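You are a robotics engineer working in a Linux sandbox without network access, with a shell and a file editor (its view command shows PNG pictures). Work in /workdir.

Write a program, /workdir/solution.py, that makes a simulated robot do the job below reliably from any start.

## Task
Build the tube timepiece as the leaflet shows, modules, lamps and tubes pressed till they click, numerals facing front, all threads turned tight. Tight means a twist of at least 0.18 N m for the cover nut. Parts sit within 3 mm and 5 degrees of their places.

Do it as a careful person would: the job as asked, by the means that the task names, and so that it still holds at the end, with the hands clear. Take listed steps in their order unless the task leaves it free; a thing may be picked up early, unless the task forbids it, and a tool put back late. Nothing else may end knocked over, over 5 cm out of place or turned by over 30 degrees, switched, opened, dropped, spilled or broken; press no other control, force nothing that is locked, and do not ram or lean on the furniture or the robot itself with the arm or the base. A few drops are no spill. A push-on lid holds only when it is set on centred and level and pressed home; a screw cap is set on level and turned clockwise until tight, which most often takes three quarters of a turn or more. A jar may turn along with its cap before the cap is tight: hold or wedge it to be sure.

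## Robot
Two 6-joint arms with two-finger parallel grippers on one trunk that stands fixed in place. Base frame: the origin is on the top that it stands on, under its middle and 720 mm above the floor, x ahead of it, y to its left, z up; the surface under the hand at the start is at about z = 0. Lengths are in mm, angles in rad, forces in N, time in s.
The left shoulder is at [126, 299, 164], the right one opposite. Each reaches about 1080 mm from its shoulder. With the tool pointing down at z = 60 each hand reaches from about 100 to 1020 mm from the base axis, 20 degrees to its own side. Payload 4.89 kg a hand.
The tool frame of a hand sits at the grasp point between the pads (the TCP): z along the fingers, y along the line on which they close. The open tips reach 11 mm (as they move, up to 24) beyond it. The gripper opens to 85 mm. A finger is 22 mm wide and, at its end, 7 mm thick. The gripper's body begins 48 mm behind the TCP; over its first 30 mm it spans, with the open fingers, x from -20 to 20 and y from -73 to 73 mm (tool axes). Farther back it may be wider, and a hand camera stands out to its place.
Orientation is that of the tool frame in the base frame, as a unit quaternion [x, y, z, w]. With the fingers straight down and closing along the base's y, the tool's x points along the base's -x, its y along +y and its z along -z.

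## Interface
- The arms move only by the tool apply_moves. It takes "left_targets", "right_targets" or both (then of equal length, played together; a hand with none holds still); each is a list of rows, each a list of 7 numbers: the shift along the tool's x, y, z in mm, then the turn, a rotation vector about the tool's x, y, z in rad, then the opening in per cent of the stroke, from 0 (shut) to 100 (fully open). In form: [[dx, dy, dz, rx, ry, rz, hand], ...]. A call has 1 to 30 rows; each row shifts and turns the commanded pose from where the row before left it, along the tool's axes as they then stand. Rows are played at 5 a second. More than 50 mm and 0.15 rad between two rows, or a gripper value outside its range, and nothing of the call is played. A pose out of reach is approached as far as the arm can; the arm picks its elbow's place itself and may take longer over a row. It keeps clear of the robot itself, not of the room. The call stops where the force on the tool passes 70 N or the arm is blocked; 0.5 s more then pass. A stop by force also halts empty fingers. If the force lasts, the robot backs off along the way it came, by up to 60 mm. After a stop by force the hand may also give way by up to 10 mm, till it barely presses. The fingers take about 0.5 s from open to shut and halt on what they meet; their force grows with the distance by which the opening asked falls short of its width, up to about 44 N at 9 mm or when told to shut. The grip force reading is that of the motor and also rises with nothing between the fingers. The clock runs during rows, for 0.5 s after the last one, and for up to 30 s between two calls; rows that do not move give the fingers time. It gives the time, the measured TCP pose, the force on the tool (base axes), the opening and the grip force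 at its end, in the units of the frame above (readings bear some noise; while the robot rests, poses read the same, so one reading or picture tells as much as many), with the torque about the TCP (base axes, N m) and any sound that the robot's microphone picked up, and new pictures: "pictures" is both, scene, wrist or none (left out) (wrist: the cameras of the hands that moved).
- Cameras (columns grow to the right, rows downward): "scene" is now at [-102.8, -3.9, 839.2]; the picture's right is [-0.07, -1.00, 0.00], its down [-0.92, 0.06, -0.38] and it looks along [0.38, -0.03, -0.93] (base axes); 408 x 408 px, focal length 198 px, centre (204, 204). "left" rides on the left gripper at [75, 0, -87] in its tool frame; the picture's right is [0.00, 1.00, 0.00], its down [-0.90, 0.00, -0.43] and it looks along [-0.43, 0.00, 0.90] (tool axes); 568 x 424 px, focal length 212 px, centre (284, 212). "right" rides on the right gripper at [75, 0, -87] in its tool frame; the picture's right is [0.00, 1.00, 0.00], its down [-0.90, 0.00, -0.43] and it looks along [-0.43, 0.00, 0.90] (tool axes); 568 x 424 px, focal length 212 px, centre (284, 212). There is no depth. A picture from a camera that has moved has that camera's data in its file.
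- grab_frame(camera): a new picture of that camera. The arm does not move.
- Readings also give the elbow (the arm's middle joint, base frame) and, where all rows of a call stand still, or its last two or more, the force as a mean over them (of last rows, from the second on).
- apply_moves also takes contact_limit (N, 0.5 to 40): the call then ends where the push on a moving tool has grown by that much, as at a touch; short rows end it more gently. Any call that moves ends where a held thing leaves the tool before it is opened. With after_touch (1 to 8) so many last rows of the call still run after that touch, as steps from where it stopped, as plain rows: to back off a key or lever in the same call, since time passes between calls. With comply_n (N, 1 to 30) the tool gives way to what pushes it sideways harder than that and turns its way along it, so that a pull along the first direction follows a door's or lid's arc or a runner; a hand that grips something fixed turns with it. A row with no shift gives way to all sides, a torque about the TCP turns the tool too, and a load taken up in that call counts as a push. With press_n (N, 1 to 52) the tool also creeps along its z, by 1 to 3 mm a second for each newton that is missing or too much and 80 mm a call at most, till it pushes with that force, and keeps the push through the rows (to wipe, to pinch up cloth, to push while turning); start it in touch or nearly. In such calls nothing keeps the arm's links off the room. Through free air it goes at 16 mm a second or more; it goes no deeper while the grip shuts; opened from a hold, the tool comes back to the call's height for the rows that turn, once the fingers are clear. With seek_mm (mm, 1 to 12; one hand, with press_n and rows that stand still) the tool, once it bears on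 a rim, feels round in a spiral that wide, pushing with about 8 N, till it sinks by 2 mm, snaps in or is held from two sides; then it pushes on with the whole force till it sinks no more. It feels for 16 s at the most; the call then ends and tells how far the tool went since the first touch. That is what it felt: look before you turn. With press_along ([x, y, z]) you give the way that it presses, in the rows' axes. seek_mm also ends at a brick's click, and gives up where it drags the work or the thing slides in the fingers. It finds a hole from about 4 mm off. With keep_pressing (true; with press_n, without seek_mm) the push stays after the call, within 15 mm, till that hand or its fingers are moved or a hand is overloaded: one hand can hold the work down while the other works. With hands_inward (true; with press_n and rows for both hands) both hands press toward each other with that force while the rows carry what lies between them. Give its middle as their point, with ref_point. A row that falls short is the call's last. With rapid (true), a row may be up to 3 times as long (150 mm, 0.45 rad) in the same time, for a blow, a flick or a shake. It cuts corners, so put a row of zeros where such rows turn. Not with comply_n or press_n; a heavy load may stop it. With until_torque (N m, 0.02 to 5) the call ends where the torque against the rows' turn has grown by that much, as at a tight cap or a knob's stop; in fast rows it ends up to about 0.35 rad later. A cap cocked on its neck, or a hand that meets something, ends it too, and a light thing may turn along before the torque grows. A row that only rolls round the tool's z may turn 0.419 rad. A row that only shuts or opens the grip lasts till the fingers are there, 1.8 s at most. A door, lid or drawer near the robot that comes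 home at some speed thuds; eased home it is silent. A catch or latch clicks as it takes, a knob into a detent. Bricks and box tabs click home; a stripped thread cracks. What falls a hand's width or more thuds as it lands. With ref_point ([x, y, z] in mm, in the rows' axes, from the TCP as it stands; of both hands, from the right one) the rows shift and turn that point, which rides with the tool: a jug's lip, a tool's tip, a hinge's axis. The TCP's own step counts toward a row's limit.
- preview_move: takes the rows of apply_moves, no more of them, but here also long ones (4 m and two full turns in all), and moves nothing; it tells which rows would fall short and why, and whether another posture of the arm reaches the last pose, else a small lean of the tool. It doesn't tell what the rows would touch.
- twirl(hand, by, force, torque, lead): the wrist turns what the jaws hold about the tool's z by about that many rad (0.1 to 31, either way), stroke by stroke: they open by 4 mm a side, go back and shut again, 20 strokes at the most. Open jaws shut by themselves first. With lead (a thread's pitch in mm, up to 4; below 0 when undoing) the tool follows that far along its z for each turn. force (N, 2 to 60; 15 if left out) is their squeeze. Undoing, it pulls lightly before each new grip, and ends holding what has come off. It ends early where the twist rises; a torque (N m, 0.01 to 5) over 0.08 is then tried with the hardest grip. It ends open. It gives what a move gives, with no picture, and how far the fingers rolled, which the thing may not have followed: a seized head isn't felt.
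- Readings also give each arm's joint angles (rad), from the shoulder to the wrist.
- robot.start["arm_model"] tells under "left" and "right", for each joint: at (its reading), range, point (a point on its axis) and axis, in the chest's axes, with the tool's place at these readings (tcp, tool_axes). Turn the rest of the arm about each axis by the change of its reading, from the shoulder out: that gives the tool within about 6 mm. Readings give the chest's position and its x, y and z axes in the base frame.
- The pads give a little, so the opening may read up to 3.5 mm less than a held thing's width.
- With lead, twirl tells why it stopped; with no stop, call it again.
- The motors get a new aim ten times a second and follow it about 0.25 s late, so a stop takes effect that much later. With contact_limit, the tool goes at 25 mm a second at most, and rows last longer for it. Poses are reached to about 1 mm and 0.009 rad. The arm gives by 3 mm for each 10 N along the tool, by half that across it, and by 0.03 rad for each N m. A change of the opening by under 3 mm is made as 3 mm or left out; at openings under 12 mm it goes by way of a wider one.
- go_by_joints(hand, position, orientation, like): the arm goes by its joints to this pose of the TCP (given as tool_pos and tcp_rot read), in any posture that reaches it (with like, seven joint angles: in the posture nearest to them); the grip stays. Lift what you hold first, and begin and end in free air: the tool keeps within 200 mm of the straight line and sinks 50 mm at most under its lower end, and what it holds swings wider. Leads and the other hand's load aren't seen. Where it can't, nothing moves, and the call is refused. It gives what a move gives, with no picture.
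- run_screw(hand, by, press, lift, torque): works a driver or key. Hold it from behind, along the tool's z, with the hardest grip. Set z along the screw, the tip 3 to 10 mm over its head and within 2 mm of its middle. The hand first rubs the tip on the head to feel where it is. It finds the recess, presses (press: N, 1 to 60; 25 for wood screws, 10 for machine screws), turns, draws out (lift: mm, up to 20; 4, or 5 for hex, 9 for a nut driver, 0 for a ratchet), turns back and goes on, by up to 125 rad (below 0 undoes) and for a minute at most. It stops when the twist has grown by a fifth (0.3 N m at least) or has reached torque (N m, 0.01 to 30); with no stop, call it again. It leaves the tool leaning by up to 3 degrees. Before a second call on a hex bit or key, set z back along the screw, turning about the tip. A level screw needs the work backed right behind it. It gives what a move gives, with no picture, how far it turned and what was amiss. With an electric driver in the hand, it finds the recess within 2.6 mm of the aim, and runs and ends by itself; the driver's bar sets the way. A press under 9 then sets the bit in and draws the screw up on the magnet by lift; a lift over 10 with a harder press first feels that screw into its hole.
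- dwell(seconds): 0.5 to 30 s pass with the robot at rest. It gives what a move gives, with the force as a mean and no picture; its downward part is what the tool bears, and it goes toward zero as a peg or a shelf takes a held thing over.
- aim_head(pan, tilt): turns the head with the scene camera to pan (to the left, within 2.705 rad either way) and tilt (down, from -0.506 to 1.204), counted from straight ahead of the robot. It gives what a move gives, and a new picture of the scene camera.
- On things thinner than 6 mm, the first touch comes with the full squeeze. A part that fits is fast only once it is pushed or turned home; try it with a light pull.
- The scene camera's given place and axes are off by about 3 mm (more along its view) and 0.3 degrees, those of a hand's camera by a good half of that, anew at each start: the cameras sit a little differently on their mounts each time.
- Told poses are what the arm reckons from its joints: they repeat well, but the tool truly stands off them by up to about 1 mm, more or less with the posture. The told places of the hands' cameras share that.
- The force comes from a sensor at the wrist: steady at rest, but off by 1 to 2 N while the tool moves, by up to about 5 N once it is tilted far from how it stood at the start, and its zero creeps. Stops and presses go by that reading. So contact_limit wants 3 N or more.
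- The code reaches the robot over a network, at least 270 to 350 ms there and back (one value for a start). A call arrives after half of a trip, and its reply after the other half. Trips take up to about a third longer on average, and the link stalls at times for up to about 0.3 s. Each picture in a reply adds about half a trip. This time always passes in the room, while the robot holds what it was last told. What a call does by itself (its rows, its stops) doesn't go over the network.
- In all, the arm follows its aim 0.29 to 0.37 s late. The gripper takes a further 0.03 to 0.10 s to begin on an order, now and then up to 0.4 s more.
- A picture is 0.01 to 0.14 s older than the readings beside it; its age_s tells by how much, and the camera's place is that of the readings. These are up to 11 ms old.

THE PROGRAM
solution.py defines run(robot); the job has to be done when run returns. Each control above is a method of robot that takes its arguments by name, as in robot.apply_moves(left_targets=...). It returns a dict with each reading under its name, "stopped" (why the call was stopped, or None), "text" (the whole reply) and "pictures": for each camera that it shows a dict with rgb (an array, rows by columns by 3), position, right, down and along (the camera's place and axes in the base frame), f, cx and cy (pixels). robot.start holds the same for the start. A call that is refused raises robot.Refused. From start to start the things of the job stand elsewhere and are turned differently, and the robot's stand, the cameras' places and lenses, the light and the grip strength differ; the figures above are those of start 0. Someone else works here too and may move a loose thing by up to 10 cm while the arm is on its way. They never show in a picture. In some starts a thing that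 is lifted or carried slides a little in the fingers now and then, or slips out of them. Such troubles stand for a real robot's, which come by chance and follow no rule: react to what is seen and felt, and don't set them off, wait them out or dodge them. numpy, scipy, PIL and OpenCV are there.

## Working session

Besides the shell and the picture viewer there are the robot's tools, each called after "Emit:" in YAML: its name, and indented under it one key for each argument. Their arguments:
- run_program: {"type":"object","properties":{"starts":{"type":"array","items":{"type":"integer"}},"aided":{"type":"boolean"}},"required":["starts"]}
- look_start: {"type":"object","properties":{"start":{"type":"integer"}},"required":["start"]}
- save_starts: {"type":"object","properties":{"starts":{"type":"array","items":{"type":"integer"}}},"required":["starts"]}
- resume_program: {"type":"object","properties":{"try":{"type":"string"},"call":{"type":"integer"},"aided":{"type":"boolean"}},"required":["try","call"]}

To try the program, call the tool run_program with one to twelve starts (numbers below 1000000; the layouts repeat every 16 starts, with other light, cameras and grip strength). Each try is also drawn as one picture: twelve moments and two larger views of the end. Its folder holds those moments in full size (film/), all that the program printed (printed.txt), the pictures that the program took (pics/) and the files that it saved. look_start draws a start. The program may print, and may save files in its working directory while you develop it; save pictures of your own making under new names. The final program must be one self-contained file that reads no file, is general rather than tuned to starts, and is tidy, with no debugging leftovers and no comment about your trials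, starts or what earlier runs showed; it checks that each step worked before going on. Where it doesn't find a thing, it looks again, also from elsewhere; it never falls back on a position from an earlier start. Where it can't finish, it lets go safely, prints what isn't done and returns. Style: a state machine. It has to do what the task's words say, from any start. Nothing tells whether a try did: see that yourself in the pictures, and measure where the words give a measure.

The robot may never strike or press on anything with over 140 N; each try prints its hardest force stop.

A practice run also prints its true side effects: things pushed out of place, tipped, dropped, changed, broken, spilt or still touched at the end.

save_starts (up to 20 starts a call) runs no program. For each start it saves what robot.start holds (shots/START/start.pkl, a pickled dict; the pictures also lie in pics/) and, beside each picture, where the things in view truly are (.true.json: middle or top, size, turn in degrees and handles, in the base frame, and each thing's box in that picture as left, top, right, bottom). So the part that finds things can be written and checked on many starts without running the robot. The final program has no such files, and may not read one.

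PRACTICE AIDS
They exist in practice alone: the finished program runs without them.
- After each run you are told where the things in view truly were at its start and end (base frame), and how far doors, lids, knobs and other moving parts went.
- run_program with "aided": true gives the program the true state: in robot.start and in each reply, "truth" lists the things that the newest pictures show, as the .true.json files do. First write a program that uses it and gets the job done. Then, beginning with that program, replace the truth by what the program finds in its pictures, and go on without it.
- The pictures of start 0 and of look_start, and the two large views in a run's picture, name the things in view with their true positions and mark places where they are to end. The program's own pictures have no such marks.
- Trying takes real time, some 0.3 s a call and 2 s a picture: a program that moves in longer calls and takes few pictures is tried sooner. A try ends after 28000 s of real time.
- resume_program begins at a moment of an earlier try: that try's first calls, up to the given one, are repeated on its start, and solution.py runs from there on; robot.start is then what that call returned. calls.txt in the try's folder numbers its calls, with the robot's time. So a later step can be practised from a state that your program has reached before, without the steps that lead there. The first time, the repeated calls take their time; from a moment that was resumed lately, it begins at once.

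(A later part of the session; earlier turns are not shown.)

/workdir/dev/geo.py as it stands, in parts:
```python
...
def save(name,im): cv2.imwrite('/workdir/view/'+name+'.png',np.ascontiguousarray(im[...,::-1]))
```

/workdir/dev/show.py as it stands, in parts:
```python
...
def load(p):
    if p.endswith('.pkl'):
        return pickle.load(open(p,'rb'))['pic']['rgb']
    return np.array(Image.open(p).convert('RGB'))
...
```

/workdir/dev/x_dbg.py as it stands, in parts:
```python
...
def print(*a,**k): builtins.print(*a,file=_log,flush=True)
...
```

Emit:
run_program:
  starts: [157,158,159,160,161,162,163,164,165,166,167,168]

```text
start 157: the program ran to its end; ended at 1713 s after 804 calls; force stops 0; side effects: none; picture: runs/065_start157/film.png
truly, at the start (base frame, mm): clock plinth middle [215.0, 108.0, 26.0], turned 76.0 degrees; clock cover middle [367.0, 43.0, 14.0], turned -87.0 degrees; supply module middle [322.0, -306.0, 17.0], turned -98.0 degrees; timekeeper module middle [343.0, -159.0, 16.0], turned -98.0 degrees; digit tube middle [334.0, 367.0, 39.0], turned -86.0 degrees; digit tube middle [386.0, 371.0, 39.0], turned -51.0 degrees; digit tube middle [337.0, 318.0, 39.0], turned -106.0 degrees; digit tube middle [389.0, 321.0, 39.0], turned -76.0 degrees; digit tube middle [341.0, 268.0, 39.0], turned -126.0 degrees; digit tube middle [392.0, 271.0, 39.0], turned -71.0 degrees; dot lamp middle [344.0, 218.0, 29.0], turned -86.0 degrees; dot lamp middle [396.0, 221.0, 29.0], turned -86.0 degrees; leaflet middle [550.0, -50.0, 133.0], turned -87.0 degrees; leaflet middle [541.0, 395.0, 133.0], turned 90.0 degrees; hood nut middle [725.0, 164.0, 125.0], turned 90.0 degrees; clogged cassette middle [725.0, 5.0,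 10.0], turned 90.0 degrees
truly, at the end (base frame, mm): clock plinth middle [215.0, 108.0, 26.0], turned 76.0 degrees; clock cover middle [233.0, 104.0, 42.0], turned 76.0 degrees; supply module middle [174.0, 41.0, 39.0], turned 76.0 degrees; controller module middle [191.0, 114.0, 38.0], turned 77.0 degrees; timekeeper module middle [208.0, 182.0, 38.0], turned 76.0 degrees; cover nut middle [262.0, 220.0, 51.0], turned -95.0 degrees; digit tube middle [254.0, 189.0, 62.0], turned 76.0 degrees; digit tube middle [236.0, 116.0, 62.0], turned 77.0 degrees; digit tube middle [230.0, 91.0, 62.0], turned 77.0 degrees; digit tube middle [248.0, 164.0, 62.0], turned 76.0 degrees; dot lamp middle [242.0, 140.0, 52.0], turned -130.0 degrees

start 158: the program ran to its end; ended at 1510 s after 755 calls; force stops 0; side effects: none; picture: runs/065_start158/film.png
truly, at the start (base frame, mm): clock plinth middle [195.0, 20.0, 26.0], turned -49.0 degrees; cover spacer middle [297.0, -150.0, 6.0], turned 85.0 degrees; cover spacer middle [279.0, -225.0, 6.0], turned -149.0 degrees; clock cover middle [375.0, 70.0, 14.0], turned -85.0 degrees; supply module middle [336.0, -449.0, 10.0], turned -116.0 degrees; controller module middle [405.0, -268.0, 16.0], turned -90.0 degrees; timekeeper module middle [385.0, -93.0, 9.0], turned -175.0 degrees; cover nut middle [344.0, -203.0, 8.0], turned -36.0 degrees; digit tube middle [284.0, 413.0, 39.0], turned -90.0 degrees; digit tube middle [336.0, 413.0, 39.0], turned -55.0 degrees; digit tube middle [284.0, 363.0, 39.0], turned -110.0 degrees; digit tube middle [336.0, 363.0, 39.0], turned -80.0 degrees; digit tube middle [284.0, 313.0, 39.0], turned -130.0 degrees; digit tube middle [336.0, 313.0, 39.0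], turned -75.0 degrees; dot lamp middle [284.0, 263.0, 29.0], turned -90.0 degrees; dot lamp middle [336.0, 263.0, 29.0], turned -90.0 degrees
truly, at the end (base frame, mm): clock plinth middle [194.0, 20.0, 26.0], turned -50.0 degrees; cover spacer middle [103.0, 99.0, 34.0], turned 143.0 degrees; clock cover middle [180.0, 7.0, 42.0], turned -50.0 degrees; supply module middle [164.0, 93.0, 39.0], turned -50.0 degrees; controller module middle [213.0, 35.0, 38.0], turned -49.0 degrees; timekeeper module middle [258.0, -18.0, 38.0], turned -49.0 degrees; cover nut middle [258.0, -84.0, 51.0], turned -55.0 degrees; cover nut middle [102.0, 99.0, 51.0], turned -71.0 degrees; digit tube middle [171.0, 17.0, 62.0], turned -49.0 degrees; digit tube middle [220.0, -40.0, 62.0], turned -48.0 degrees; digit tube middle [123.0, 75.0, 62.0], turned -48.0 degrees; digit tube middle [188.0, -2.0, 62.0], turned -49.0 degrees; digit tube middle [237.0, -60.0, 62.0], turned -51.0 degrees; digit tube middle [140.0, 55.0, 62.0], turned -49.0 degrees; dot lamp middle [156.0, 36.0, 52.0], turned -19.0 degrees; dot lamp middle [204.0, -21.0, 52.0], turned 100.0 degrees

start 159: the program ran to its end; ended at 1611 s after 800 calls; force stops 0; side effects: none; picture: runs/065_start159/film.png
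truly, at the start (base frame, mm): clock plinth middle [186.0, -70.0, 26.0], turned -74.0 degrees; clock cover middle [336.0, 17.0, 14.0], turned -80.0 degrees; supply module middle [350.0, -469.0, 10.0], turned -90.0 degrees; controller module middle [331.0, -317.0, 16.0], turned -98.0 degrees; timekeeper module middle [341.0, -240.0, 16.0], turned -98.0 degrees; leaflet middle [508.0, -99.0, 133.0], turned -91.0 degrees; leaflet middle [491.0, 345.0, 133.0], turned 90.0 degrees; hood nut middle [675.0, 114.0, 125.0], turned 90.0 degrees; hood nut middle [675.0, 246.0, 125.0], turned 90.0 degrees; clogged cassette middle [675.0, -45.0, 10.0], turned 90.0 degrees; inlet hood middle [675.0, 180.0, 127.0], turned 90.0 degrees; fleece cassette middle [675.0, 180.0, 100.0], turned 90.0 degrees; yellow scrap tray middle [675.0, 420.0, 13.0], turned 90.0 degrees; new cassette middle [675.0, 180.0, 80.0], turned 90.0 degrees; carbon cassette middle [675.0, 180.0, 60.0], turned 90.0 degrees; whale rib middle [776.0, -208.0, 30.0], turned 90.0 degrees
truly, at the end (base frame, mm): clock plinth middle [185.0, -69.0, 26.0], turned -75.0 degrees; clock cover middle [166.0, -74.0, 42.0], turned 105.0 degrees; supply module middle [188.0, 10.0, 39.0], turned -75.0 degrees; controller module middle [208.0, -63.0, 38.0], turned -74.0 degrees; digit tube middle [183.0, -134.0, 62.0], turned -75.0 degrees; digit tube middle [170.0, -87.0, 62.0], turned -73.0 degrees; digit tube middle [143.0, 10.0, 62.0], turned -74.0 degrees; digit tube middle [163.0, -62.0, 62.0], turned -73.0 degrees; dot lamp middle [157.0, -38.0, 52.0], turned -74.0 degrees; dot lamp middle [177.0, -110.0, 52.0], turned 46.0 degrees

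start 160: the program ran to its end; ended at 1526 s after 755 calls; force stops 0; side effects: none; picture: runs/065_start160/film.png
truly, at the start (base frame, mm): clock plinth middle [188.0, 87.0, 26.0], turned -124.0 degrees; clock cover middle [374.0, 40.0, 14.0], turned -92.0 degrees; controller module middle [405.0, -255.0, 16.0], turned -92.0 degrees; timekeeper module middle [408.0, -178.0, 16.0], turned -92.0 degrees; digit tube middle [307.0, 423.0, 39.0], turned -91.0 degrees; digit tube middle [359.0, 422.0, 39.0], turned -56.0 degrees; digit tube middle [306.0, 373.0, 39.0], turned -111.0 degrees; digit tube middle [358.0, 372.0, 39.0], turned -81.0 degrees; digit tube middle [305.0, 323.0, 39.0], turned -131.0 degrees; digit tube middle [357.0, 322.0, 39.0], turned -76.0 degrees; dot lamp middle [304.0, 273.0, 29.0], turned -91.0 degrees; dot lamp middle [356.0, 272.0, 29.0], turned -91.0 degrees; leaflet middle [539.0, -50.0, 133.0], turned -90.0 degrees; leaflet middle [541.0, 395.0, 133.0], turned 90.0 degrees; clogged cassette middle [725.0, 5.0, 10.0], turned 90.0 degrees; inlet hood middle [725.0, 230.0, 127.0], turned 90.0 degrees
truly, at the end (base frame, mm): clock plinth middle [185.0, 87.0, 26.0], turned -125.0 degrees; clock cover middle [169.0, 99.0, 42.0], turned 55.0 degrees; supply module middle [248.0, 135.0, 39.0], turned -125.0 degrees; controller module middle [204.0, 73.0, 38.0], turned -125.0 degrees; timekeeper module middle [164.0, 16.0, 38.0], turned -125.0 degrees; cover nut middle [100.0, 0.0, 51.0], turned 76.0 degrees; digit tube middle [177.0, 109.0, 62.0], turned -124.0 degrees; digit tube middle [133.0, 47.0, 62.0], turned -124.0 degrees; digit tube middle [162.0, 87.0, 62.0], turned -126.0 degrees; digit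 tube middle [118.0, 26.0, 62.0], turned -124.0 degrees; digit tube middle [205.0, 149.0, 62.0], turned -124.0 degrees; dot lamp middle [147.0, 67.0, 52.0], turned 24.0 degrees; dot lamp middle [191.0, 129.0, 52.0], turned -97.0 degrees

start 161: the program ran to its end; ended at 1511 s after 758 calls; force stops 0; side effects: none; picture: runs/065_start161/film.png
truly, at the start (base frame, mm): clock plinth middle [186.0, -1.0, 26.0], turned 123.0 degrees; cover spacer middle [279.0, -221.0, 6.0], turned 119.0 degrees; cover spacer middle [283.0, -172.0, 6.0], turned -51.0 degrees; clock cover middle [402.0, -30.0, 14.0], turned -90.0 degrees; controller module middle [332.0, -283.0, 16.0], turned -88.0 degrees; timekeeper module middle [329.0, -205.0, 16.0], turned -88.0 degrees; cover nut middle [276.0, -379.0, 8.0], turned -90.0 degrees; digit tube middle [287.0, 326.0, 39.0], turned -70.0 degrees; digit tube middle [336.0, 344.0, 39.0], turned -35.0 degrees; digit tube middle [305.0, 279.0, 39.0], turned -90.0 degrees; digit tube middle [353.0, 297.0, 39.0], turned -60.0 degrees; digit tube middle [322.0, 232.0, 39.0], turned -110.0 degrees; digit tube middle [370.0, 250.0, 39.0], turned -55.0 degrees; dot lamp middle [339.0, 185.0, 29.0], turned -70.0 degrees; dot lamp middle [388.0, 203.0, 29.0], turned -70.0 degrees; leaflet middle [555.0, -100.0, 133.0], turned -88.0 degrees
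truly, at the end (base frame, mm): clock plinth middle [186.0, 1.0, 26.0], turned 123.0 degrees; clock cover middle [202.0, 12.0, 42.0], turned -57.0 degrees; supply module middle [207.0, -75.0, 39.0], turned 123.0 degrees; controller module middle [166.0, -12.0, 38.0], turned 123.0 degrees; timekeeper module middle [127.0, 47.0, 38.0], turned 123.0 degrees; digit tube middle [154.0, 85.0, 62.0], turned 124.0 degrees; digit tube middle [195.0, 22.0, 62.0], turned 123.0 degrees; digit tube middle [209.0, 1.0, 62.0], turned 124.0 degrees; digit tube middle [168.0, 63.0, 62.0], turned 124.0 degrees; dot lamp middle [181.0, 43.0, 52.0], turned -68.0 degrees

start 162: the program ran to its end; ended at 1692 s after 840 calls; force stops 0; side effects: none; picture: runs/065_start162/film.png
truly, at the start (base frame, mm): clock plinth middle [166.0, 194.0, 26.0], turned -34.0 degrees; cover spacer middle [275.0, 38.0, 6.0], turned 17.0 degrees; clock cover middle [369.0, 299.0, 14.0], turned -98.0 degrees; supply module middle [371.0, -239.0, 10.0], turned -2.0 degrees; controller module middle [385.0, -62.0, 16.0], turned -96.0 degrees; timekeeper module middle [393.0, 16.0, 16.0], turned -96.0 degrees; cover nut middle [265.0, -6.0, 8.0], turned 139.0 degrees; cover nut middle [338.0, 91.0, 8.0], turned 15.0 degrees; digit tube middle [241.0, 574.0, 39.0], turned -90.0 degrees; digit tube middle [293.0, 574.0, 39.0], turned -55.0 degrees; digit tube middle [241.0, 524.0, 39.0], turned -110.0 degrees; digit tube middle [293.0, 524.0, 39.0], turned -80.0 degrees; digit tube middle [241.0, 474.0, 39.0], turned -130.0 degrees; digit tube middle [293.0, 474.0, 39.0], turned -75.0 degrees; dot lamp middle [241.0, 424.0, 29.0], turned -90.0 degrees; dot lamp middle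 [293.0, 424.0, 29.0], turned -90.0 degrees
truly, at the end (base frame, mm): clock plinth middle [167.0, 194.0, 26.0], turned -34.0 degrees; clock cover middle [157.0, 178.0, 42.0], turned -34.0 degrees; supply module middle [118.0, 256.0, 39.0], turned -34.0 degrees; controller module middle [181.0, 214.0, 38.0], turned -33.0 degrees; timekeeper module middle [239.0, 175.0, 38.0], turned -33.0 degrees; cover nut middle [57.0, 245.0, 51.0], turned 103.0 degrees; digit tube middle [208.0, 144.0, 62.0], turned -33.0 degrees; digit tube middle [168.0, 171.0, 62.0], turned -33.0 degrees; digit tube middle [146.0, 185.0, 62.0], turned -32.0 degrees; digit tube middle [84.0, 227.0, 62.0], turned -35.0 degrees; digit tube middle [105.0, 213.0, 62.0], turned -35.0 degrees; dot lamp middle [126.0, 199.0, 52.0], turned -34.0 degrees
take: the fingers did not close on the spacer

start 163: the program ran to its end; ended at 1592 s after 783 calls; force stops 0; side effects: none; picture: runs/065_start163/film.png
truly, at the start (base frame, mm): clock plinth middle [220.0, 118.0, 26.0], turned 112.0 degrees; cover spacer middle [263.0, -60.0, 6.0], turned -37.0 degrees; clock cover middle [384.0, 94.0, 14.0], turned -98.0 degrees; supply module middle [405.0, -288.0, 17.0], turned -90.0 degrees; controller module middle [405.0, -218.0, 16.0], turned -90.0 degrees; timekeeper module middle [405.0, -140.0, 16.0], turned -90.0 degrees; cover nut middle [268.0, -101.0, 8.0], turned -23.0 degrees; cover nut middle [351.0, -192.0, 8.0], turned 67.0 degrees; digit tube middle [294.0, 445.0, 39.0], turned -74.0 degrees; digit tube middle [343.0, 460.0, 39.0], turned -39.0 degrees; digit tube middle [308.0, 397.0, 39.0], turned -94.0 degrees; digit tube middle [358.0, 412.0,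 39.0], turned -64.0 degrees; digit tube middle [322.0, 349.0, 39.0], turned -114.0 degrees; digit tube middle [372.0, 364.0, 39.0], turned -59.0 degrees; dot lamp middle [336.0, 302.0, 29.0], turned -74.0 degrees; dot lamp middle [386.0, 316.0, 29.0], turned -74.0 degrees
truly, at the end (base frame, mm): clock plinth middle [217.0, 116.0, 26.0], turned 111.0 degrees; clock cover middle [234.0, 123.0, 42.0], turned 112.0 degrees; supply module middle [222.0, 38.0, 39.0], turned 111.0 degrees; controller module middle [195.0, 107.0, 38.0], turned 112.0 degrees; timekeeper module middle [169.0, 173.0, 38.0], turned 112.0 degrees; cover nut middle [191.0, 235.0, 51.0], turned 75.0 degrees; digit tube middle [212.0, 181.0, 62.0], turned 111.0 degrees; digit tube middle [230.0, 135.0, 62.0], turned 112.0 degrees; digit tube middle [203.0, 205.0, 62.0], turned 113.0 degrees; dot lamp middle [221.0, 158.0, 52.0], turned -82.0 degrees

start 164: the program ran to its end; ended at 1680 s after 825 calls; force stops 0; side effects: none; picture: runs/065_start164/film.png
truly, at the start (base frame, mm): clock plinth middle [184.0, 4.0, 26.0], turned 60.0 degrees; clock cover middle [386.0, 38.0, 14.0], turned -96.0 degrees; supply module middle [404.0, -346.0, 17.0], turned -90.0 degrees; controller module middle [404.0, -276.0, 16.0], turned -90.0 degrees; timekeeper module middle [404.0, -198.0, 16.0], turned -90.0 degrees; cover nut middle [334.0, -294.0, 8.0], turned -115.0 degrees; cover nut middle [245.0, -251.0, 8.0], turned -48.0 degrees; digit tube middle [310.0, 377.0, 39.0], turned -112.0 degrees; digit tube middle [358.0, 358.0, 39.0], turned -77.0 degrees; digit tube middle [292.0, 331.0, 39.0], turned -132.0 degrees; digit tube middle [340.0, 312.0, 39.0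], turned -102.0 degrees; digit tube middle [273.0, 284.0, 39.0], turned -152.0 degrees; digit tube middle [322.0, 265.0, 39.0], turned -97.0 degrees; dot lamp middle [308.0, 186.0, 6.0], turned -100.0 degrees; leaflet middle [554.0, -49.0, 133.0], turned -94.0 degrees; leaflet middle [541.0, 395.0, 133.0], turned 90.0 degrees
truly, at the end (base frame, mm): clock plinth middle [183.0, 4.0, 26.0], turned 59.0 degrees; clock cover middle [199.0, -6.0, 42.0], turned 59.0 degrees; supply module middle [124.0, -48.0, 39.0], turned 60.0 degrees; controller module middle [163.0, 16.0, 38.0], turned 60.0 degrees; timekeeper module middle [198.0, 77.0, 38.0], turned 60.0 degrees; cover nut middle [138.0, -109.0, 51.0], turned -130.0 degrees; cover nut middle [261.0, 98.0, 51.0], turned -48.0 degrees; digit tube middle [206.0, 6.0, 62.0], turned 60.0 degrees; digit tube middle [231.0, 48.0, 62.0], turned 60.0 degrees; digit tube middle [155.0, -81.0, 62.0], turned 61.0 degrees; digit tube middle [193.0, -17.0, 62.0], turned 59.0 degrees; digit tube middle [244.0, 70.0, 62.0], turned 60.0 degrees; digit tube middle [168.0, -59.0, 62.0], turned 60.0 degrees; dot lamp middle [219.0, 27.0, 52.0], turned -169.0 degrees

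start 165: the program ran to its end; ended at 1524 s after 777 calls; force stops 0; side effects: none; picture: runs/065_start165/film.png
truly, at the start (base frame, mm): clock plinth middle [130.0, -135.0, 26.0], turned 7.0 degrees; clock cover middle [402.0, 20.0, 14.0], turned -90.0 degrees; supply module middle [335.0, -345.0, 17.0], turned -114.0 degrees; controller module middle [364.0, -281.0, 16.0], turned -114.0 degrees; timekeeper module middle [396.0, -210.0, 16.0], turned -114.0 degrees; digit tube middle [256.0, 310.0, 39.0], turned -98.0 degrees; digit tube middle [308.0, 302.0, 39.0], turned -63.0 degrees; digit tube middle [249.0, 260.0, 39.0], turned -118.0 degrees; digit tube middle [300.0, 253.0, 39.0], turned -88.0 degrees; digit tube middle [293.0, 203.0, 39.0], turned -83.0 degrees; hood nut middle [725.0, 296.0, 125.0], turned 90.0 degrees; leaflet middle [541.0, 395.0, 133.0], turned 90.0 degrees; inlet hood middle [725.0, 230.0, 127.0], turned 90.0 degrees; fleece cassette middle [725.0, 230.0, 100.0], turned 90.0 degrees; hood nut middle [725.0, 164.0, 125.0], turned 90.0 degrees; new cassette middle [725.0, 230.0, 80.0], turned 90.0 degrees
truly, at the end (base frame, mm): clock plinth middle [131.0, -134.0, 26.0], turned 7.0 degrees; clock cover middle [133.0, -153.0, 42.0], turned -173.0 degrees; supply module middle [54.0, -119.0, 39.0], turned 6.0 degrees; controller module middle [128.0, -110.0, 38.0], turned 6.0 degrees; timekeeper module middle [197.0, -102.0, 38.0], turned 7.0 degrees; cover nut middle [14.0, -167.0, 51.0], turned 4.0 degrees; digit tube middle [120.0, -155.0, 62.0], turned 8.0 degrees; digit tube middle [195.0, -146.0, 62.0], turned 8.0 degrees; digit tube middle [46.0, -163.0, 62.0], turned 8.0 degrees; digit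 tube middle [146.0, -152.0, 62.0], turned 9.0 degrees; digit tube middle [220.0, -143.0, 62.0], turned 8.0 degrees; digit tube middle [71.0, -160.0, 62.0], turned 6.0 degrees; dot lamp middle [170.0, -149.0, 52.0], turned 148.0 degrees; dot lamp middle [96.0, -157.0, 52.0], turned 25.0 degrees
the lamp is no longer where it was

start 166: the program ran to its end; ended at 1648 s after 805 calls; force stops 0; side effects: none; picture: runs/065_start166/film.png
truly, at the start (base frame, mm): clock plinth middle [178.0, 46.0, 26.0], turned -105.0 degrees; cover spacer middle [233.0, -293.0, 6.0], turned 145.0 degrees; cover spacer middle [278.0, -310.0, 6.0], turned 114.0 degrees; clock cover middle [330.0, 38.0, 14.0], turned -95.0 degrees; supply module middle [354.0, -325.0, 17.0], turned -93.0 degrees; controller module middle [357.0, -255.0, 16.0], turned -93.0 degrees; timekeeper module middle [361.0, -177.0, 16.0], turned -93.0 degrees; cover nut middle [272.0, -222.0, 8.0], turned -80.0 degrees; cover nut middle [203.0, -191.0, 8.0], turned 1.0 degrees; digit tube middle [222.0, 408.0, 39.0], turned -90.0 degrees; digit tube middle [274.0, 408.0, 39.0], turned -55.0 degrees; digit tube middle [223.0, 358.0, 39.0], turned -110.0 degrees; digit tube middle [275.0, 358.0, 39.0], turned -80.0 degrees; digit tube middle [223.0, 308.0, 39.0], turned -130.0 degrees; digit tube middle [275.0, 308.0, 39.0], turned -75.0 degrees; dot lamp middle [223.0, 258.0, 29.0], turned -90.0 degrees
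truly, at the end (base frame, mm): clock plinth middle [178.0, 45.0, 26.0], turned -105.0 degrees; cover spacer middle [191.0, 166.0, 34.0], turned 142.0 degrees; clock cover middle [160.0, 50.0, 42.0], turned -105.0 degrees; supply module middle [221.0, 112.0, 39.0], turned -105.0 degrees; controller module middle [202.0, 39.0, 38.0], turned -104.0 degrees; timekeeper module middle [183.0, -28.0, 38.0], turned -105.0 degrees; cover nut middle [129.0, -65.0, 51.0], turned -97.0 degrees; cover nut middle [191.0, 166.0, 51.0], turned 2.0 degrees; digit tube middle [137.0, -35.0, 62.0], turned -104.0 degrees; digit tube middle [176.0, 110.0, 62.0], turned -104.0 degrees; digit tube middle [183.0, 135.0, 62.0], turned -105.0 degrees; digit tube middle [157.0, 38.0, 62.0], turned -104.0 degrees; digit tube middle [163.0, 63.0, 62.0], turned -104.0 degrees; digit tube middle [144.0, -9.0, 62.0], turned -106.0 degrees; dot lamp middle [150.0, 14.0, 52.0], turned 69.0 degrees; dot lamp middle [170.0, 87.0, 52.0], turned -75.0 degrees

start 167: the program ran to its end; ended at 1581 s after 775 calls; force stops 0; side effects: none; picture: runs/065_start167/film.png
truly, at the start (base frame, mm): clock plinth middle [201.0, 44.0, 26.0], turned -40.0 degrees; cover spacer middle [308.0, -205.0, 6.0], turned 135.0 degrees; clock cover middle [398.0, 58.0, 14.0], turned -90.0 degrees; supply module middle [387.0, -346.0, 17.0], turned -83.0 degrees; controller module middle [379.0, -277.0, 16.0], turned -83.0 degrees; timekeeper module middle [371.0, -199.0, 16.0], turned -83.0 degrees; digit tube middle [342.0, 384.0, 39.0], turned -98.0 degrees; digit tube middle [394.0, 377.0, 39.0], turned -63.0 degrees; digit tube middle [335.0, 334.0, 39.0], turned -118.0 degrees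; digit tube middle [387.0, 327.0, 39.0], turned -88.0 degrees; digit tube middle [328.0, 285.0, 39.0], turned -138.0 degrees; digit tube middle [380.0, 278.0, 39.0], turned -83.0 degrees; dot lamp middle [321.0, 235.0, 29.0], turned -98.0 degrees; dot lamp middle [373.0, 228.0, 29.0], turned -98.0 degrees; leaflet middle [553.0, -45.0, 133.0], turned -88.0 degrees; cover rest middle [398.0, 58.0, 6.0], turned -90.0 degrees
truly, at the end (base frame, mm): clock plinth middle [201.0, 46.0, 26.0], turned -40.0 degrees; clock cover middle [189.0, 31.0, 42.0], turned -40.0 degrees; supply module middle [159.0, 112.0, 39.0], turned -40.0 degrees; controller module middle [217.0, 64.0, 38.0], turned -39.0 degrees; timekeeper module middle [270.0, 19.0, 38.0], turned -39.0 degrees; cover nut middle [97.0, 108.0, 51.0], turned -148.0 degrees; digit tube middle [179.0, 39.0, 62.0], turned -39.0 degrees; digit tube middle [142.0, 71.0, 62.0], turned -39.0 degrees; digit tube middle [122.0, 88.0, 62.0], turned -39.0 degrees; digit tube middle [199.0, 23.0, 62.0], turned -40.0 degrees; dot lamp middle [160.0, 55.0, 52.0], turned -21.0 degrees
fetch: the nut is not as it was

start 168: the program ran to its end; ended at 1861 s after 884 calls; force stops 0; side effects: none; picture: runs/065_start168/film.png
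truly, at the start (base frame, mm): clock plinth middle [142.0, 33.0, 26.0], turned 102.0 degrees; clock cover middle [332.0, 13.0, 14.0], turned -87.0 degrees; controller module middle [348.0, -360.0, 16.0], turned -86.0 degrees; timekeeper module middle [320.0, -234.0, 8.0], turned -134.0 degrees; digit tube middle [279.0, 373.0, 39.0], turned -85.0 degrees; digit tube middle [331.0, 378.0, 39.0], turned -50.0 degrees; digit tube middle [284.0, 323.0, 39.0], turned -105.0 degrees; digit tube middle [335.0, 328.0, 39.0], turned -75.0 degrees; leaflet middle [491.0, -540.0, 133.0], turned 90.0 degrees; whale spine middle [655.0, -514.0, 64.0], turned 90.0 degrees; leaflet middle [491.0, 345.0, 133.0], turned 90.0 degrees; whale flipper middle [790.0, -530.0, 18.0], turned 90.0 degrees; whale flipper middle [790.0, -585.0, 18.0], turned -90.0 degrees; whale tail middle [790.0, -456.0, 18.0], turned 90.0 degrees; hood nut middle [675.0, 246.0, 125.0], turned 90.0 degrees; fin rest middle [790.0, -515.0, 8.0], turned 90.0 degrees
truly, at the end (base frame, mm): clock plinth middle [142.0, 33.0, 26.0], turned 101.0 degrees; clock cover middle [160.0, 38.0, 42.0], turned -79.0 degrees; supply module middle [133.0, -45.0, 39.0], turned 100.0 degrees; controller module middle [118.0, 29.0, 38.0], turned 101.0 degrees; timekeeper module middle [104.0, 98.0, 38.0], turned 101.0 degrees; cover nut middle [137.0, 155.0, 51.0], turned -11.0 degrees; cover nut middle [184.0, -80.0, 51.0], turned -134.0 degrees; digit tube middle [143.0, 124.0, 62.0], turned 101.0 degrees; digit tube middle [158.0, 50.0, 62.0], turned 101.0 degrees; digit tube middle [163.0, 24.0, 62.0], turned 102.0 degrees; digit tube middle [148.0, 98.0, 62.0], turned 101.0 degrees; dot lamp middle [153.0, 74.0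, 52.0], turned -103.0 degrees
the controller module is no longer where it was
bring: the left arm stopped short: stopped in row 14 (left hand): the held thing left the tool; the commanded pose is now the measured one
```

View /workdir/runs/065_start168/film.png

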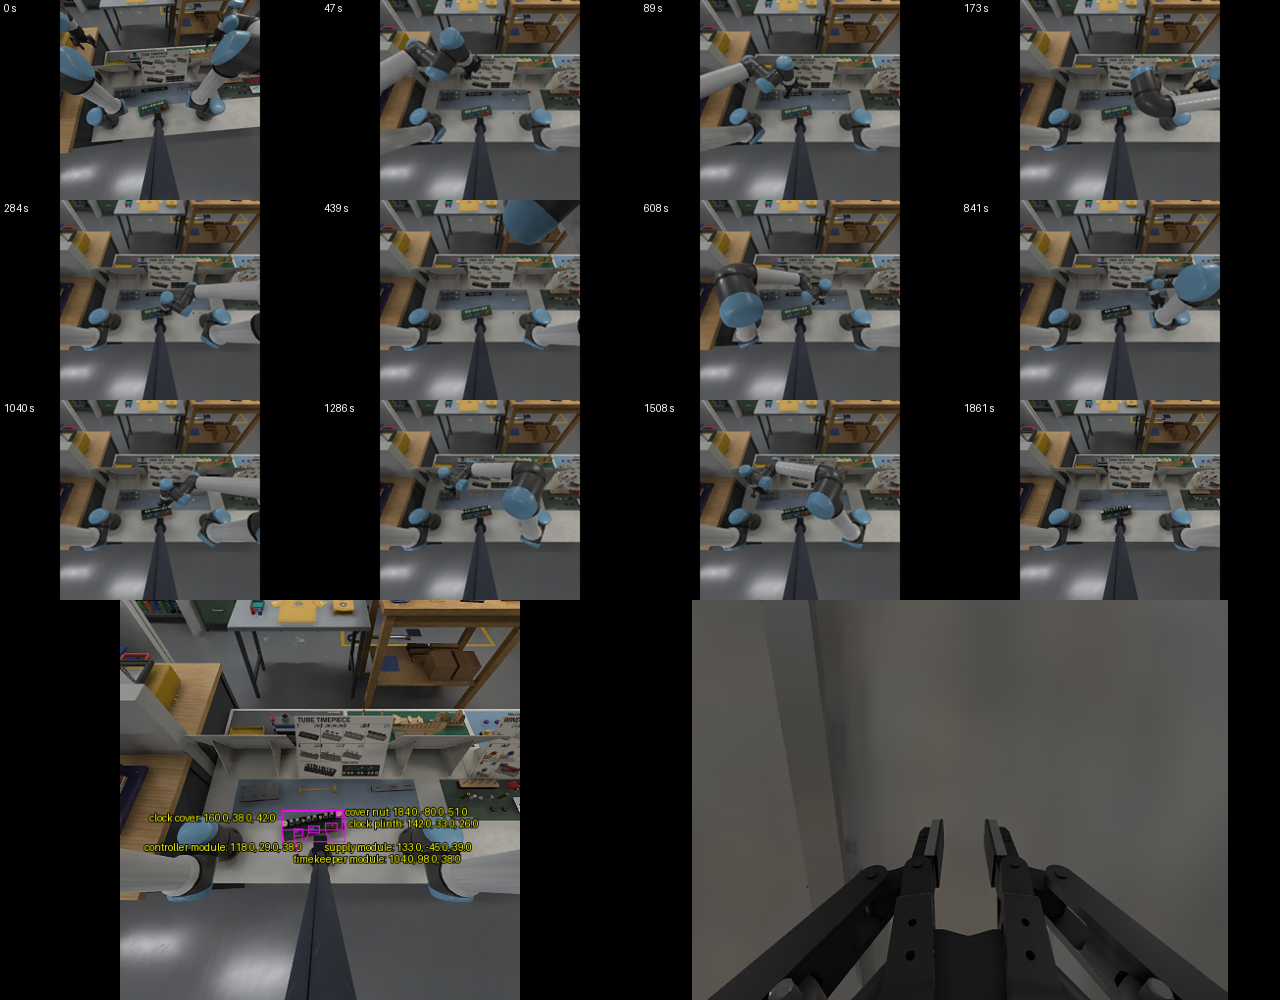

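```bash
cd /workdir; for d in runs/065_start*; do echo "$d: $(cat $d/printed.txt | wc -l) lines; notdone=$(grep -c 'Not done' $d/printed.txt)"; done; ls runs/065_start168 runs/065_start168/film; head -c 1500 runs/065_start168/calls.txt; grep -n "COVER = \|^COVER" -A8 src/f_kit.py | head -40
```

```text
runs/065_start157: 0 lines; notdone=0
runs/065_start158: 0 lines; notdone=0
runs/065_start159: 0 lines; notdone=0
runs/065_start160: 0 lines; notdone=0
runs/065_start161: 0 lines; notdone=0
runs/065_start162: 1 lines; notdone=0
runs/065_start163: 0 lines; notdone=0
runs/065_start164: 0 lines; notdone=0
runs/065_start165: 1 lines; notdone=0
runs/065_start166: 0 lines; notdone=0
runs/065_start167: 1 lines; notdone=0
runs/065_start168: 2 lines; notdone=0
runs/065_start168:
calls.txt
film
film.png
pics
printed.txt
solution.py

runs/065_start168/film:
00_0s.png
01_47s.png
02_89s.png
03_173s.png
04_284s.png
05_439s.png
06_608s.png
07_841s.png
08_1040s.png
09_1286s.png
10_1508s.png
11_1861s.png
1 1.2 s aim_head
2 6.0 s apply_moves
3 6.4 s preview_move
4 13.4 s apply_moves
5 17.2 s apply_moves
6 19.4 s apply_moves
7 26.9 s apply_moves
8 27.3 s preview_move
9 34.4 s apply_moves
10 37.0 s apply_moves
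11 38.3 s aim_head
12 40.1 s preview_move
13 47.1 s apply_moves
14 50.1 s apply_moves
15 51.3 s go_by_joints
16 52.5 s apply_moves
17 53.9 s preview_move
18 59.1 s apply_moves
19 60.2 s go_by_joints
20 61.4 s apply_moves
21 62.8 s preview_move
22 64.8 s apply_moves
23 66.0 s go_by_joints
24 67.2 s apply_moves
25 68.6 s preview_move
26 73.4 s apply_moves
27 74.6 s go_by_joints
28 75.8 s apply_moves
29 77.8 s preview_move
30 81.6 s apply_moves
31 82.8 s go_by_joints
32 84.0 s apply_moves
33 84.6 s preview_move
34 88.6 s apply_moves
35 89.8 s go_by_joints
36 91.0 s apply_moves
37 91.9 s preview_move
38 98.9 s apply_moves
39 102.3 s apply_moves
40 103.0 s preview_move
41 109.9 s apply_moves
42 111.7 s apply_moves
43 113.0 s go_by_joints
44 114.1 s apply_moves
45 115.4 s preview_move
46 117.4 s apply_moves
47 118.6 s go_by_joints
48 119.8 s apply_moves
49 121.1 s preview_move
50 125.5 s apply_moves
51 126.7 s go_by_joints
52 127.9 s apply_moves
53 129.2 s preview_move
54 133.2 s apply_moves
55 134.4 s go_by_joints
56 135.5 s apply_moves
57 137.7 s preview_move
58 141.0 s apply_moves
59 142.2 s go_by_joints
60 143.4 s apply_moves
61 144.1 s preview_move
62 148.7 s apply_moves
63 149.9 s go_by_joints
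64 151.1 s apply_moves
65 173.3 s preview_move
66 176.9 s apply_moves
67 178.1 s100:COVER_BORES = (*[(x, 11) for x in TUBE_PLACES], *[(x, 6.8) for x in LAMP_PLACES], *[(x, 3.6) for x in STUD_PLACES])
101-
102-PLINTH = Kind('plinth', 'green', [
103-    block(0, 0, 272, 90, 0, 26, 'wood', edged=False), block(0, 0, 262, 80, 26, BOARD, 'green'),
104-    *[block(x, BACK, pad, 28.5, BOARD, BOARD + 0.1, colour) for x, colour, pad, _ in MODULE_PLACES],
105-    *[block(x, BACK, socket, 11.4, BOARD, 35.6, 'dark') for x, _, _, socket in MODULE_PLACES],
106-    *[cylinder(x, ROW, 11, BOARD, 36.6, 'white') for x in TUBE_PLACES],
107-    *[cylinder(x, ROW, 7, BOARD, 36.2, 'white') for x in LAMP_PLACES],
108-    *[cylinder(x, ROW, 3, BOARD, 51.6, edged=False) for x in STUD_PLACES]],
--
122:COVER = Kind('cover', 'dark', [block(0, 0, 262, 38, 0, 4, 'dark', bores=COVER_BORES)],
123-             tuple(circle(x, 0, z, radius, 'any') for x, radius in COVER_BORES for z in (0, 4)), period=180,
124-             pinches=tuple(Pinch((x, 0, z), 90, 38, floor, abs(x) + cost, abs(x) < 30, play=5)
125-                           for z, floor, cost in ((2, -7, 0), (2, -1.5, 35), (4.3, -0.3, 55))
126-                           for x in range(-125, 126, 25)), entry=12)
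127-NUT = Kind('nut', 'cream', [cylinder(0, 0, 7, 0, 4.5, 'brass'), cylinder(0, 0, 12.6, 4.5, 14.6, 'cream')],
128-           (circle(0, 0, 14.6, 3.1, 'black'),), period=0, tips=(0, 90, 180),
129-           pinches=all_round(25.8, 14.6, (9.5, 2.5), (9.5, -7)), entry=8.6)
130-LAMP = Kind('lamp', 'orange', [cylinder(0, 0, 2, 0, 7, edged=False), cylinder(0, 0, 6, 7, 28.8, 'white'),
--
142:COVER_REST = Kind('cover rest', 'brass', [block(0, 0, 184, 14, 0, 6, 'brass'),
143-                                          *[block(x, 0, 14, 50, 0, 12, 'brass') for x in (-85, 85)]], period=180)
144-SLOTS = {TUBE: lattice((-75, -25, 25), (-26, 26), [SUNK]), LAMP: lattice([75], (-26, 26), [SUNK]),
145-         SUPPLY: [(73, 0, SUNK)], CONTROLLER: [(3, 0, SUNK)], TIMEKEEPER: [(-75, 0, SUNK)]}
146-FULL_HOLDER = replace(TUBE_HOLDER, solids=TUBE_HOLDER.solids + [solid for slot in SLOTS[TUBE]
147-                                                                for solid in TUBE.at(pose(slot))])
148-HOLDER_HOLES = replace(TUBE_HOLDER, solids=[replace(solid, edged=False) for solid in TUBE_HOLDER.solids])
149-MODULES = (SUPPLY, CONTROLLER, TIMEKEEPER)
150-SNAPPING = (*MODULES, LAMP, TUBE)
```

```bash
cd /workdir && ls runs/065_start168/pics | tail -4; ls runs/065_start168/pics | wc -l; python3 -c "
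from PIL import Image
print(Image.open('runs/065_start168/film/11_1861s.png').size)"; sed -n 88,101p src/f_kit.py; sed -n 150,180p src/f_kit.py; ls dev | tr '\n' ' '
```

```text
928_left.json
928_left.png
931_left.json
931_left.png
224
(640, 400)
    """Pinches of a round part: from every side at some heights, each with its floor, and end to end.

    Only those at the first height are firm.
    """
    return (*[Pinch((0, 0, height), azimuth, width, floor, 10 * index, index == 0)
              for index, (height, floor) in enumerate(levels) for azimuth in range(0, 180, 15)],
            *[Pinch((x, 0, length / 2), -90, length, -99, 150 + abs(x), False, 90) for x in (0, 7, -7)])


BOARD, ROW, BACK, HOLDER_TOP, SUNK = 27.6, -19.0, 24.0, 14.0, 7.0
TUBE_PLACES, LAMP_PLACES, STUD_PLACES = (-88, -62, -13, 13, 62, 88), (-37.5, 37.5), (-120, 120)
MODULE_PLACES = ((-75, 'red', 54.5, 39.4), (0, 'blue', 48.6, 31.4), (70, 'purple', 40.5, 23.4))
COVER_BORES = (*[(x, 11) for x in TUBE_PLACES], *[(x, 6.8) for x in LAMP_PLACES], *[(x, 3.6) for x in STUD_PLACES])

SNAPPING = (*MODULES, LAMP, TUBE)
TOPS = {PLINTH: (BOARD, 32.5, 36.4), COVER: (4,), TUBE_HOLDER: (HOLDER_TOP,), MODULE_HOLDER: (HOLDER_TOP,)}
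REST_TOP = 12.0

SEATS = [*[(kind, upright(x, BACK, 28.6)) for kind, (x, *_) in zip(MODULES, MODULE_PLACES)],
         *[(SPACER, upright(x, ROW, BOARD)) for x in STUD_PLACES], (COVER, upright(0, ROW, 39.6)),
         *[(NUT, upright(x, ROW, 43.6)) for x in STUD_PLACES], *[(LAMP, upright(x, ROW, 29.4)) for x in LAMP_PLACES],
         *[(TUBE, upright(x, ROW, 29.7)) for x in TUBE_PLACES]]
KIT = Counter(kind for kind, _ in SEATS)


@dataclass(eq=False)
class Thing:
    """A thing on the bench. Merit tells how well it fits the pictures; touched, that it may have slid since."""
    kind: Kind
    frame: np.ndarray
    merit: float = 0.0
    seated: bool = False
    touched: bool = False

    @property
    def middle(self):
        return carry(self.frame, self.kind.middle)

    @property
    def bottom(self):
        return carry(self.frame, self.kind.corners)[:, 2].min()


def solids_of(things, glass=False):
    return [solid.moved(thing.frame) for thing in things for solid in (*thing.kind.solids, *thing.kind.glass * glass)]
base.py c1.py c2.py c3.py c4.py c5.py c6.py c7.py d1.py d2.py ds.py dsum.py e1.py e10.py e11.py e12.py e13.py e14.py e15.py e16.py e17.py e18.py e19.py e2.py e20.py e21.py e22.py e23.py e3.py e30.py e31.py e32.py e4.py e5.py e6.py e7.py e8.py e9.py ed.py f1.py g1.py g2.py g3.py g4.py g5.py geo.py gfit.py h1.py h2.py h3.py h4.py h5.py hb.pkl hb.py hb2.py hb3.py hb4.py k1.py kin0.py layouts.py lib.py m1.py ms.py oldprims.py p1.py p2.py p3.py p4.py p5.py prevfit.py r.py r2.py rs.py s1.py shots.py show.py t1.py t10.py t11.py t12.py t13.py t14.py t15.py t16.py t17.py t18.py t19.py t2.py t20.py t21.py t22.py t23.py t24.py t25.py t26.py t27.py t3.py t4.py t5.py t6.py t7.py t8.py t9.py tl.py truth.py v1.py v2.py v3.py v4.py v5.py v6.py v7.py v8.py v9.py vs.py x_body.py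 x_cdrop.py x_dbg.py x_drop.py x_e1.py x_rig.py x_sets.py x_snap.py x_stop.py 
```

```bash
cd /workdir && cat > dev/endview.py <<'E'
import sys,glob,os
from PIL import Image, ImageDraw
run=sys.argv[1]
ds=sorted(glob.glob(f'/workdir/runs/{run}_start*'))
W,H=426,318
M=Image.new('RGB',(W*4,H*((len(ds)+3)//4)))
for i,d in enumerate(ds):
    p=sorted([f for f in glob.glob(d+'/pics/*.png') if 'scene' not in f],key=lambda f:int(os.path.basename(f).split('_')[0]))[-1]
    im=Image.open(p).convert('RGB').resize((W,H),Image.LANCZOS)
    ImageDraw.Draw(im).text((4,4),d.split('start')[-1],fill=(255,255,0))
    M.paste(im,(W*(i%4),H*(i//4)))
M.save(f'/workdir/view/end_{run}.png')
M=Image.new('RGB',(W*4,266*((len(ds)+3)//4)))
for i,d in enumerate(ds):
    p=sorted(glob.glob(d+'/film/*.png'))[-1]
    im=Image.open(p).convert('RGB').crop((220,140,420,265)).resize((W,266),Image.LANCZOS)
    ImageDraw.Draw(im).text((4,4),d.split('start')[-1],fill=(255,255,0))
    M.paste(im,(W*(i%4),266*(i//4)))
M.save(f'/workdir/view/endscene_{run}.png')
E
python3 dev/endview.py 065
```

```text
(no output)
```

View /workdir/view/end_065.png

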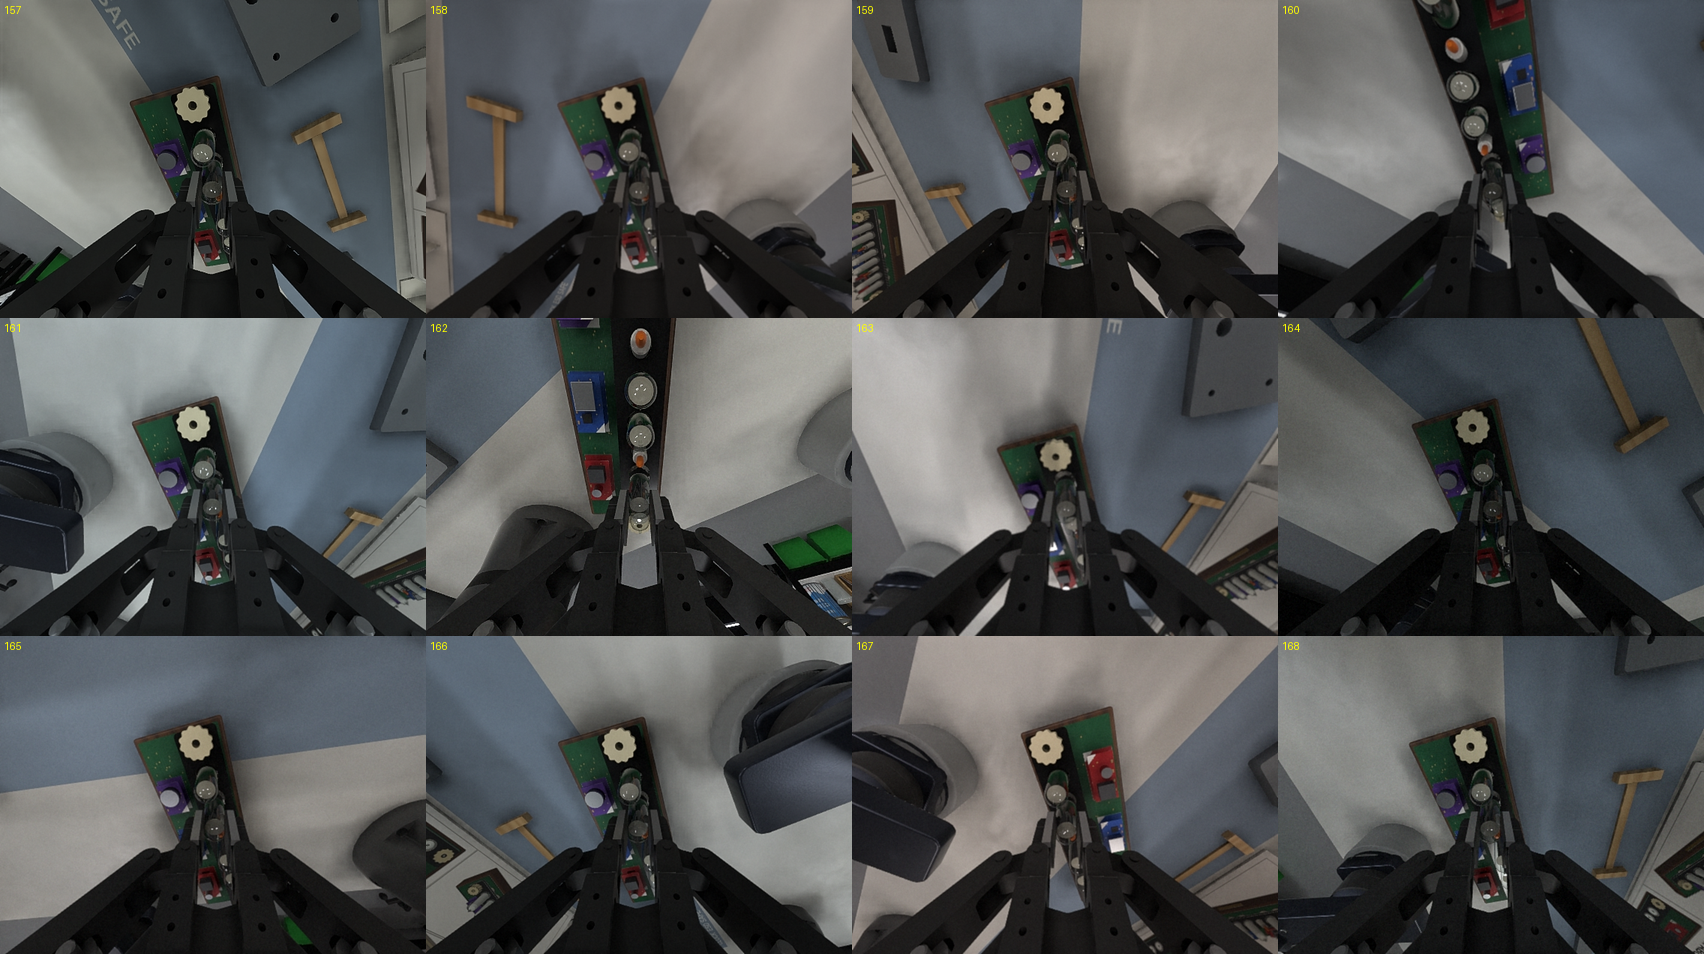

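View /workdir/view/endscene_065.png

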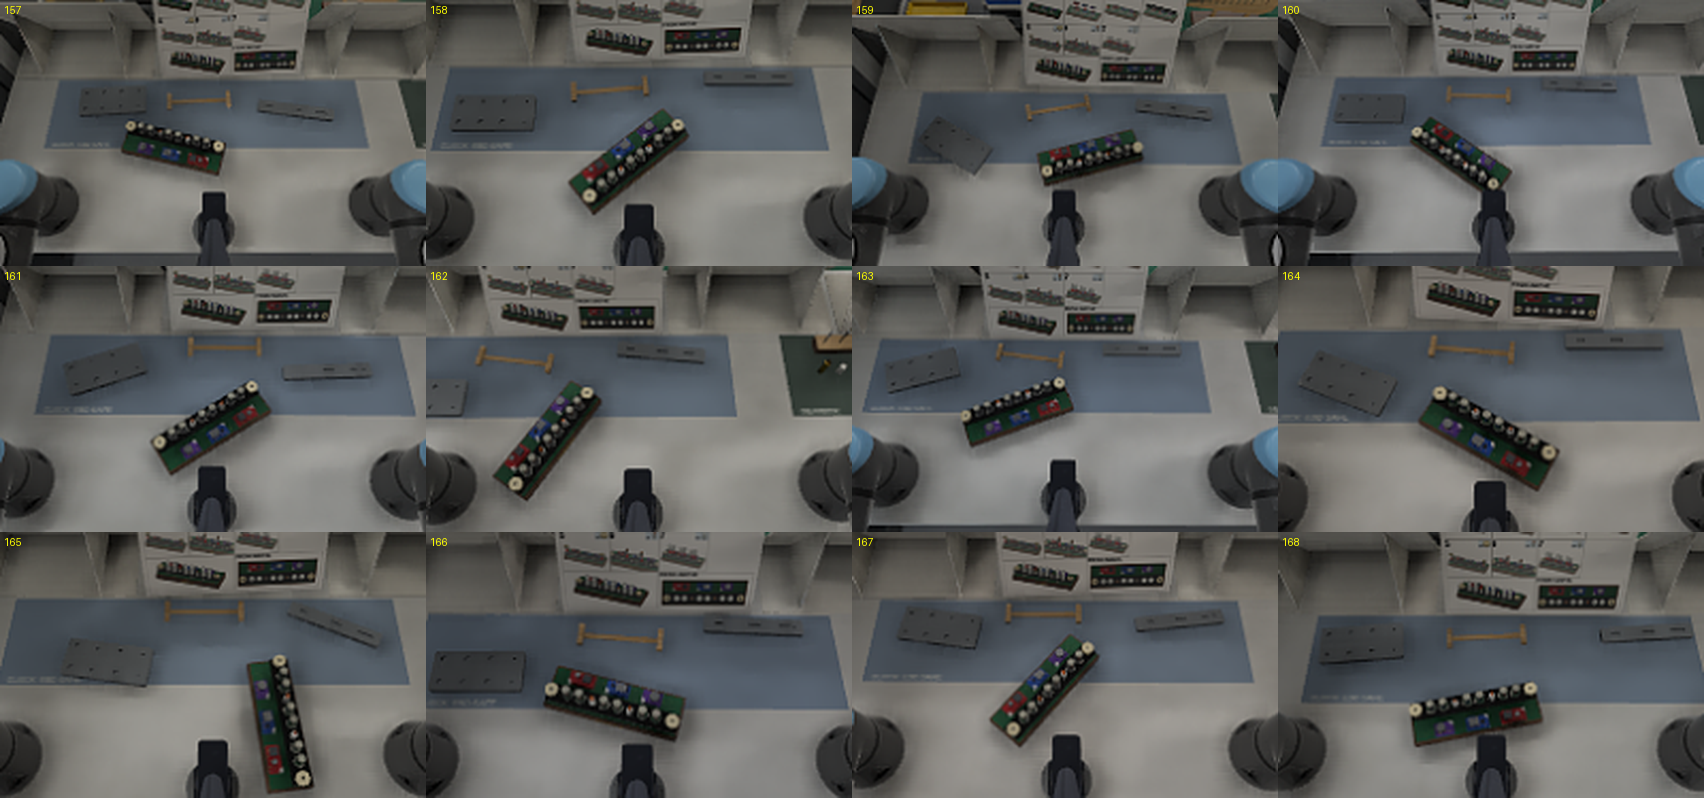

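```bash
cd /workdir && python3 - <<'E'
import glob,json,os,numpy as np
from PIL import Image, ImageDraw
d='runs/065_start159'
c=np.array([336,17,14.])
out=[]
for f in sorted(glob.glob(d+'/pics/*.json'),key=lambda f:int(os.path.basename(f).split('_')[0])):
    if 'scene' in f: continue
    j=json.load(open(f))
    if not out: print(list(j)[:12]); out.append(None)
    p=np.array(j['position']);a=np.array(j['along']);v=c-p
    ang=np.degrees(np.arccos(v@a/np.linalg.norm(v)))
    if ang<25 and np.linalg.norm(v)<260: out.append((f,np.linalg.norm(v).round(),ang.round(),p.round()))
for o in out[1:]: print(o)
E
ls view | grep -i "leaf\|cover" | head
```

```text
['position', 'right', 'down', 'along', 'f', 'cx', 'cy', 'age_s']
('runs/065_start159/pics/290_left.json', np.float64(169.0), np.float64(2.0), array([279., -38., 164.]))
('runs/065_start159/pics/295_left.json', np.float64(170.0), np.float64(2.0), array([295.,  87., 164.]))
('runs/065_start159/pics/307_right.json', np.float64(173.0), np.float64(0.0), array([322.,  92., 170.]))
```

```bash
cd /workdir && python3 - <<'E'
from PIL import Image
import numpy as np
d='runs/065_start159/pics/'
M=Image.new('RGB',(1704,848))
for i,n in enumerate(['290_left','295_left']):
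    im=Image.open(d+n+'.png').convert('RGB')
    a=(np.asarray(im)/255.)**0.5*255
    M.paste(Image.fromarray(a.astype('uint8')).resize((852,636),Image.LANCZOS),(852*i,0))
M.crop((0,0,1704,636)).save('view/cover_chk.png')
E
ls view | head -60 | tr '\n' ' '
```

```text
a.png b.png c.png cover_chk.png end_065.png endscene_065.png h1.png l1.png m144.png scenes.png t10.png vs.png 
```

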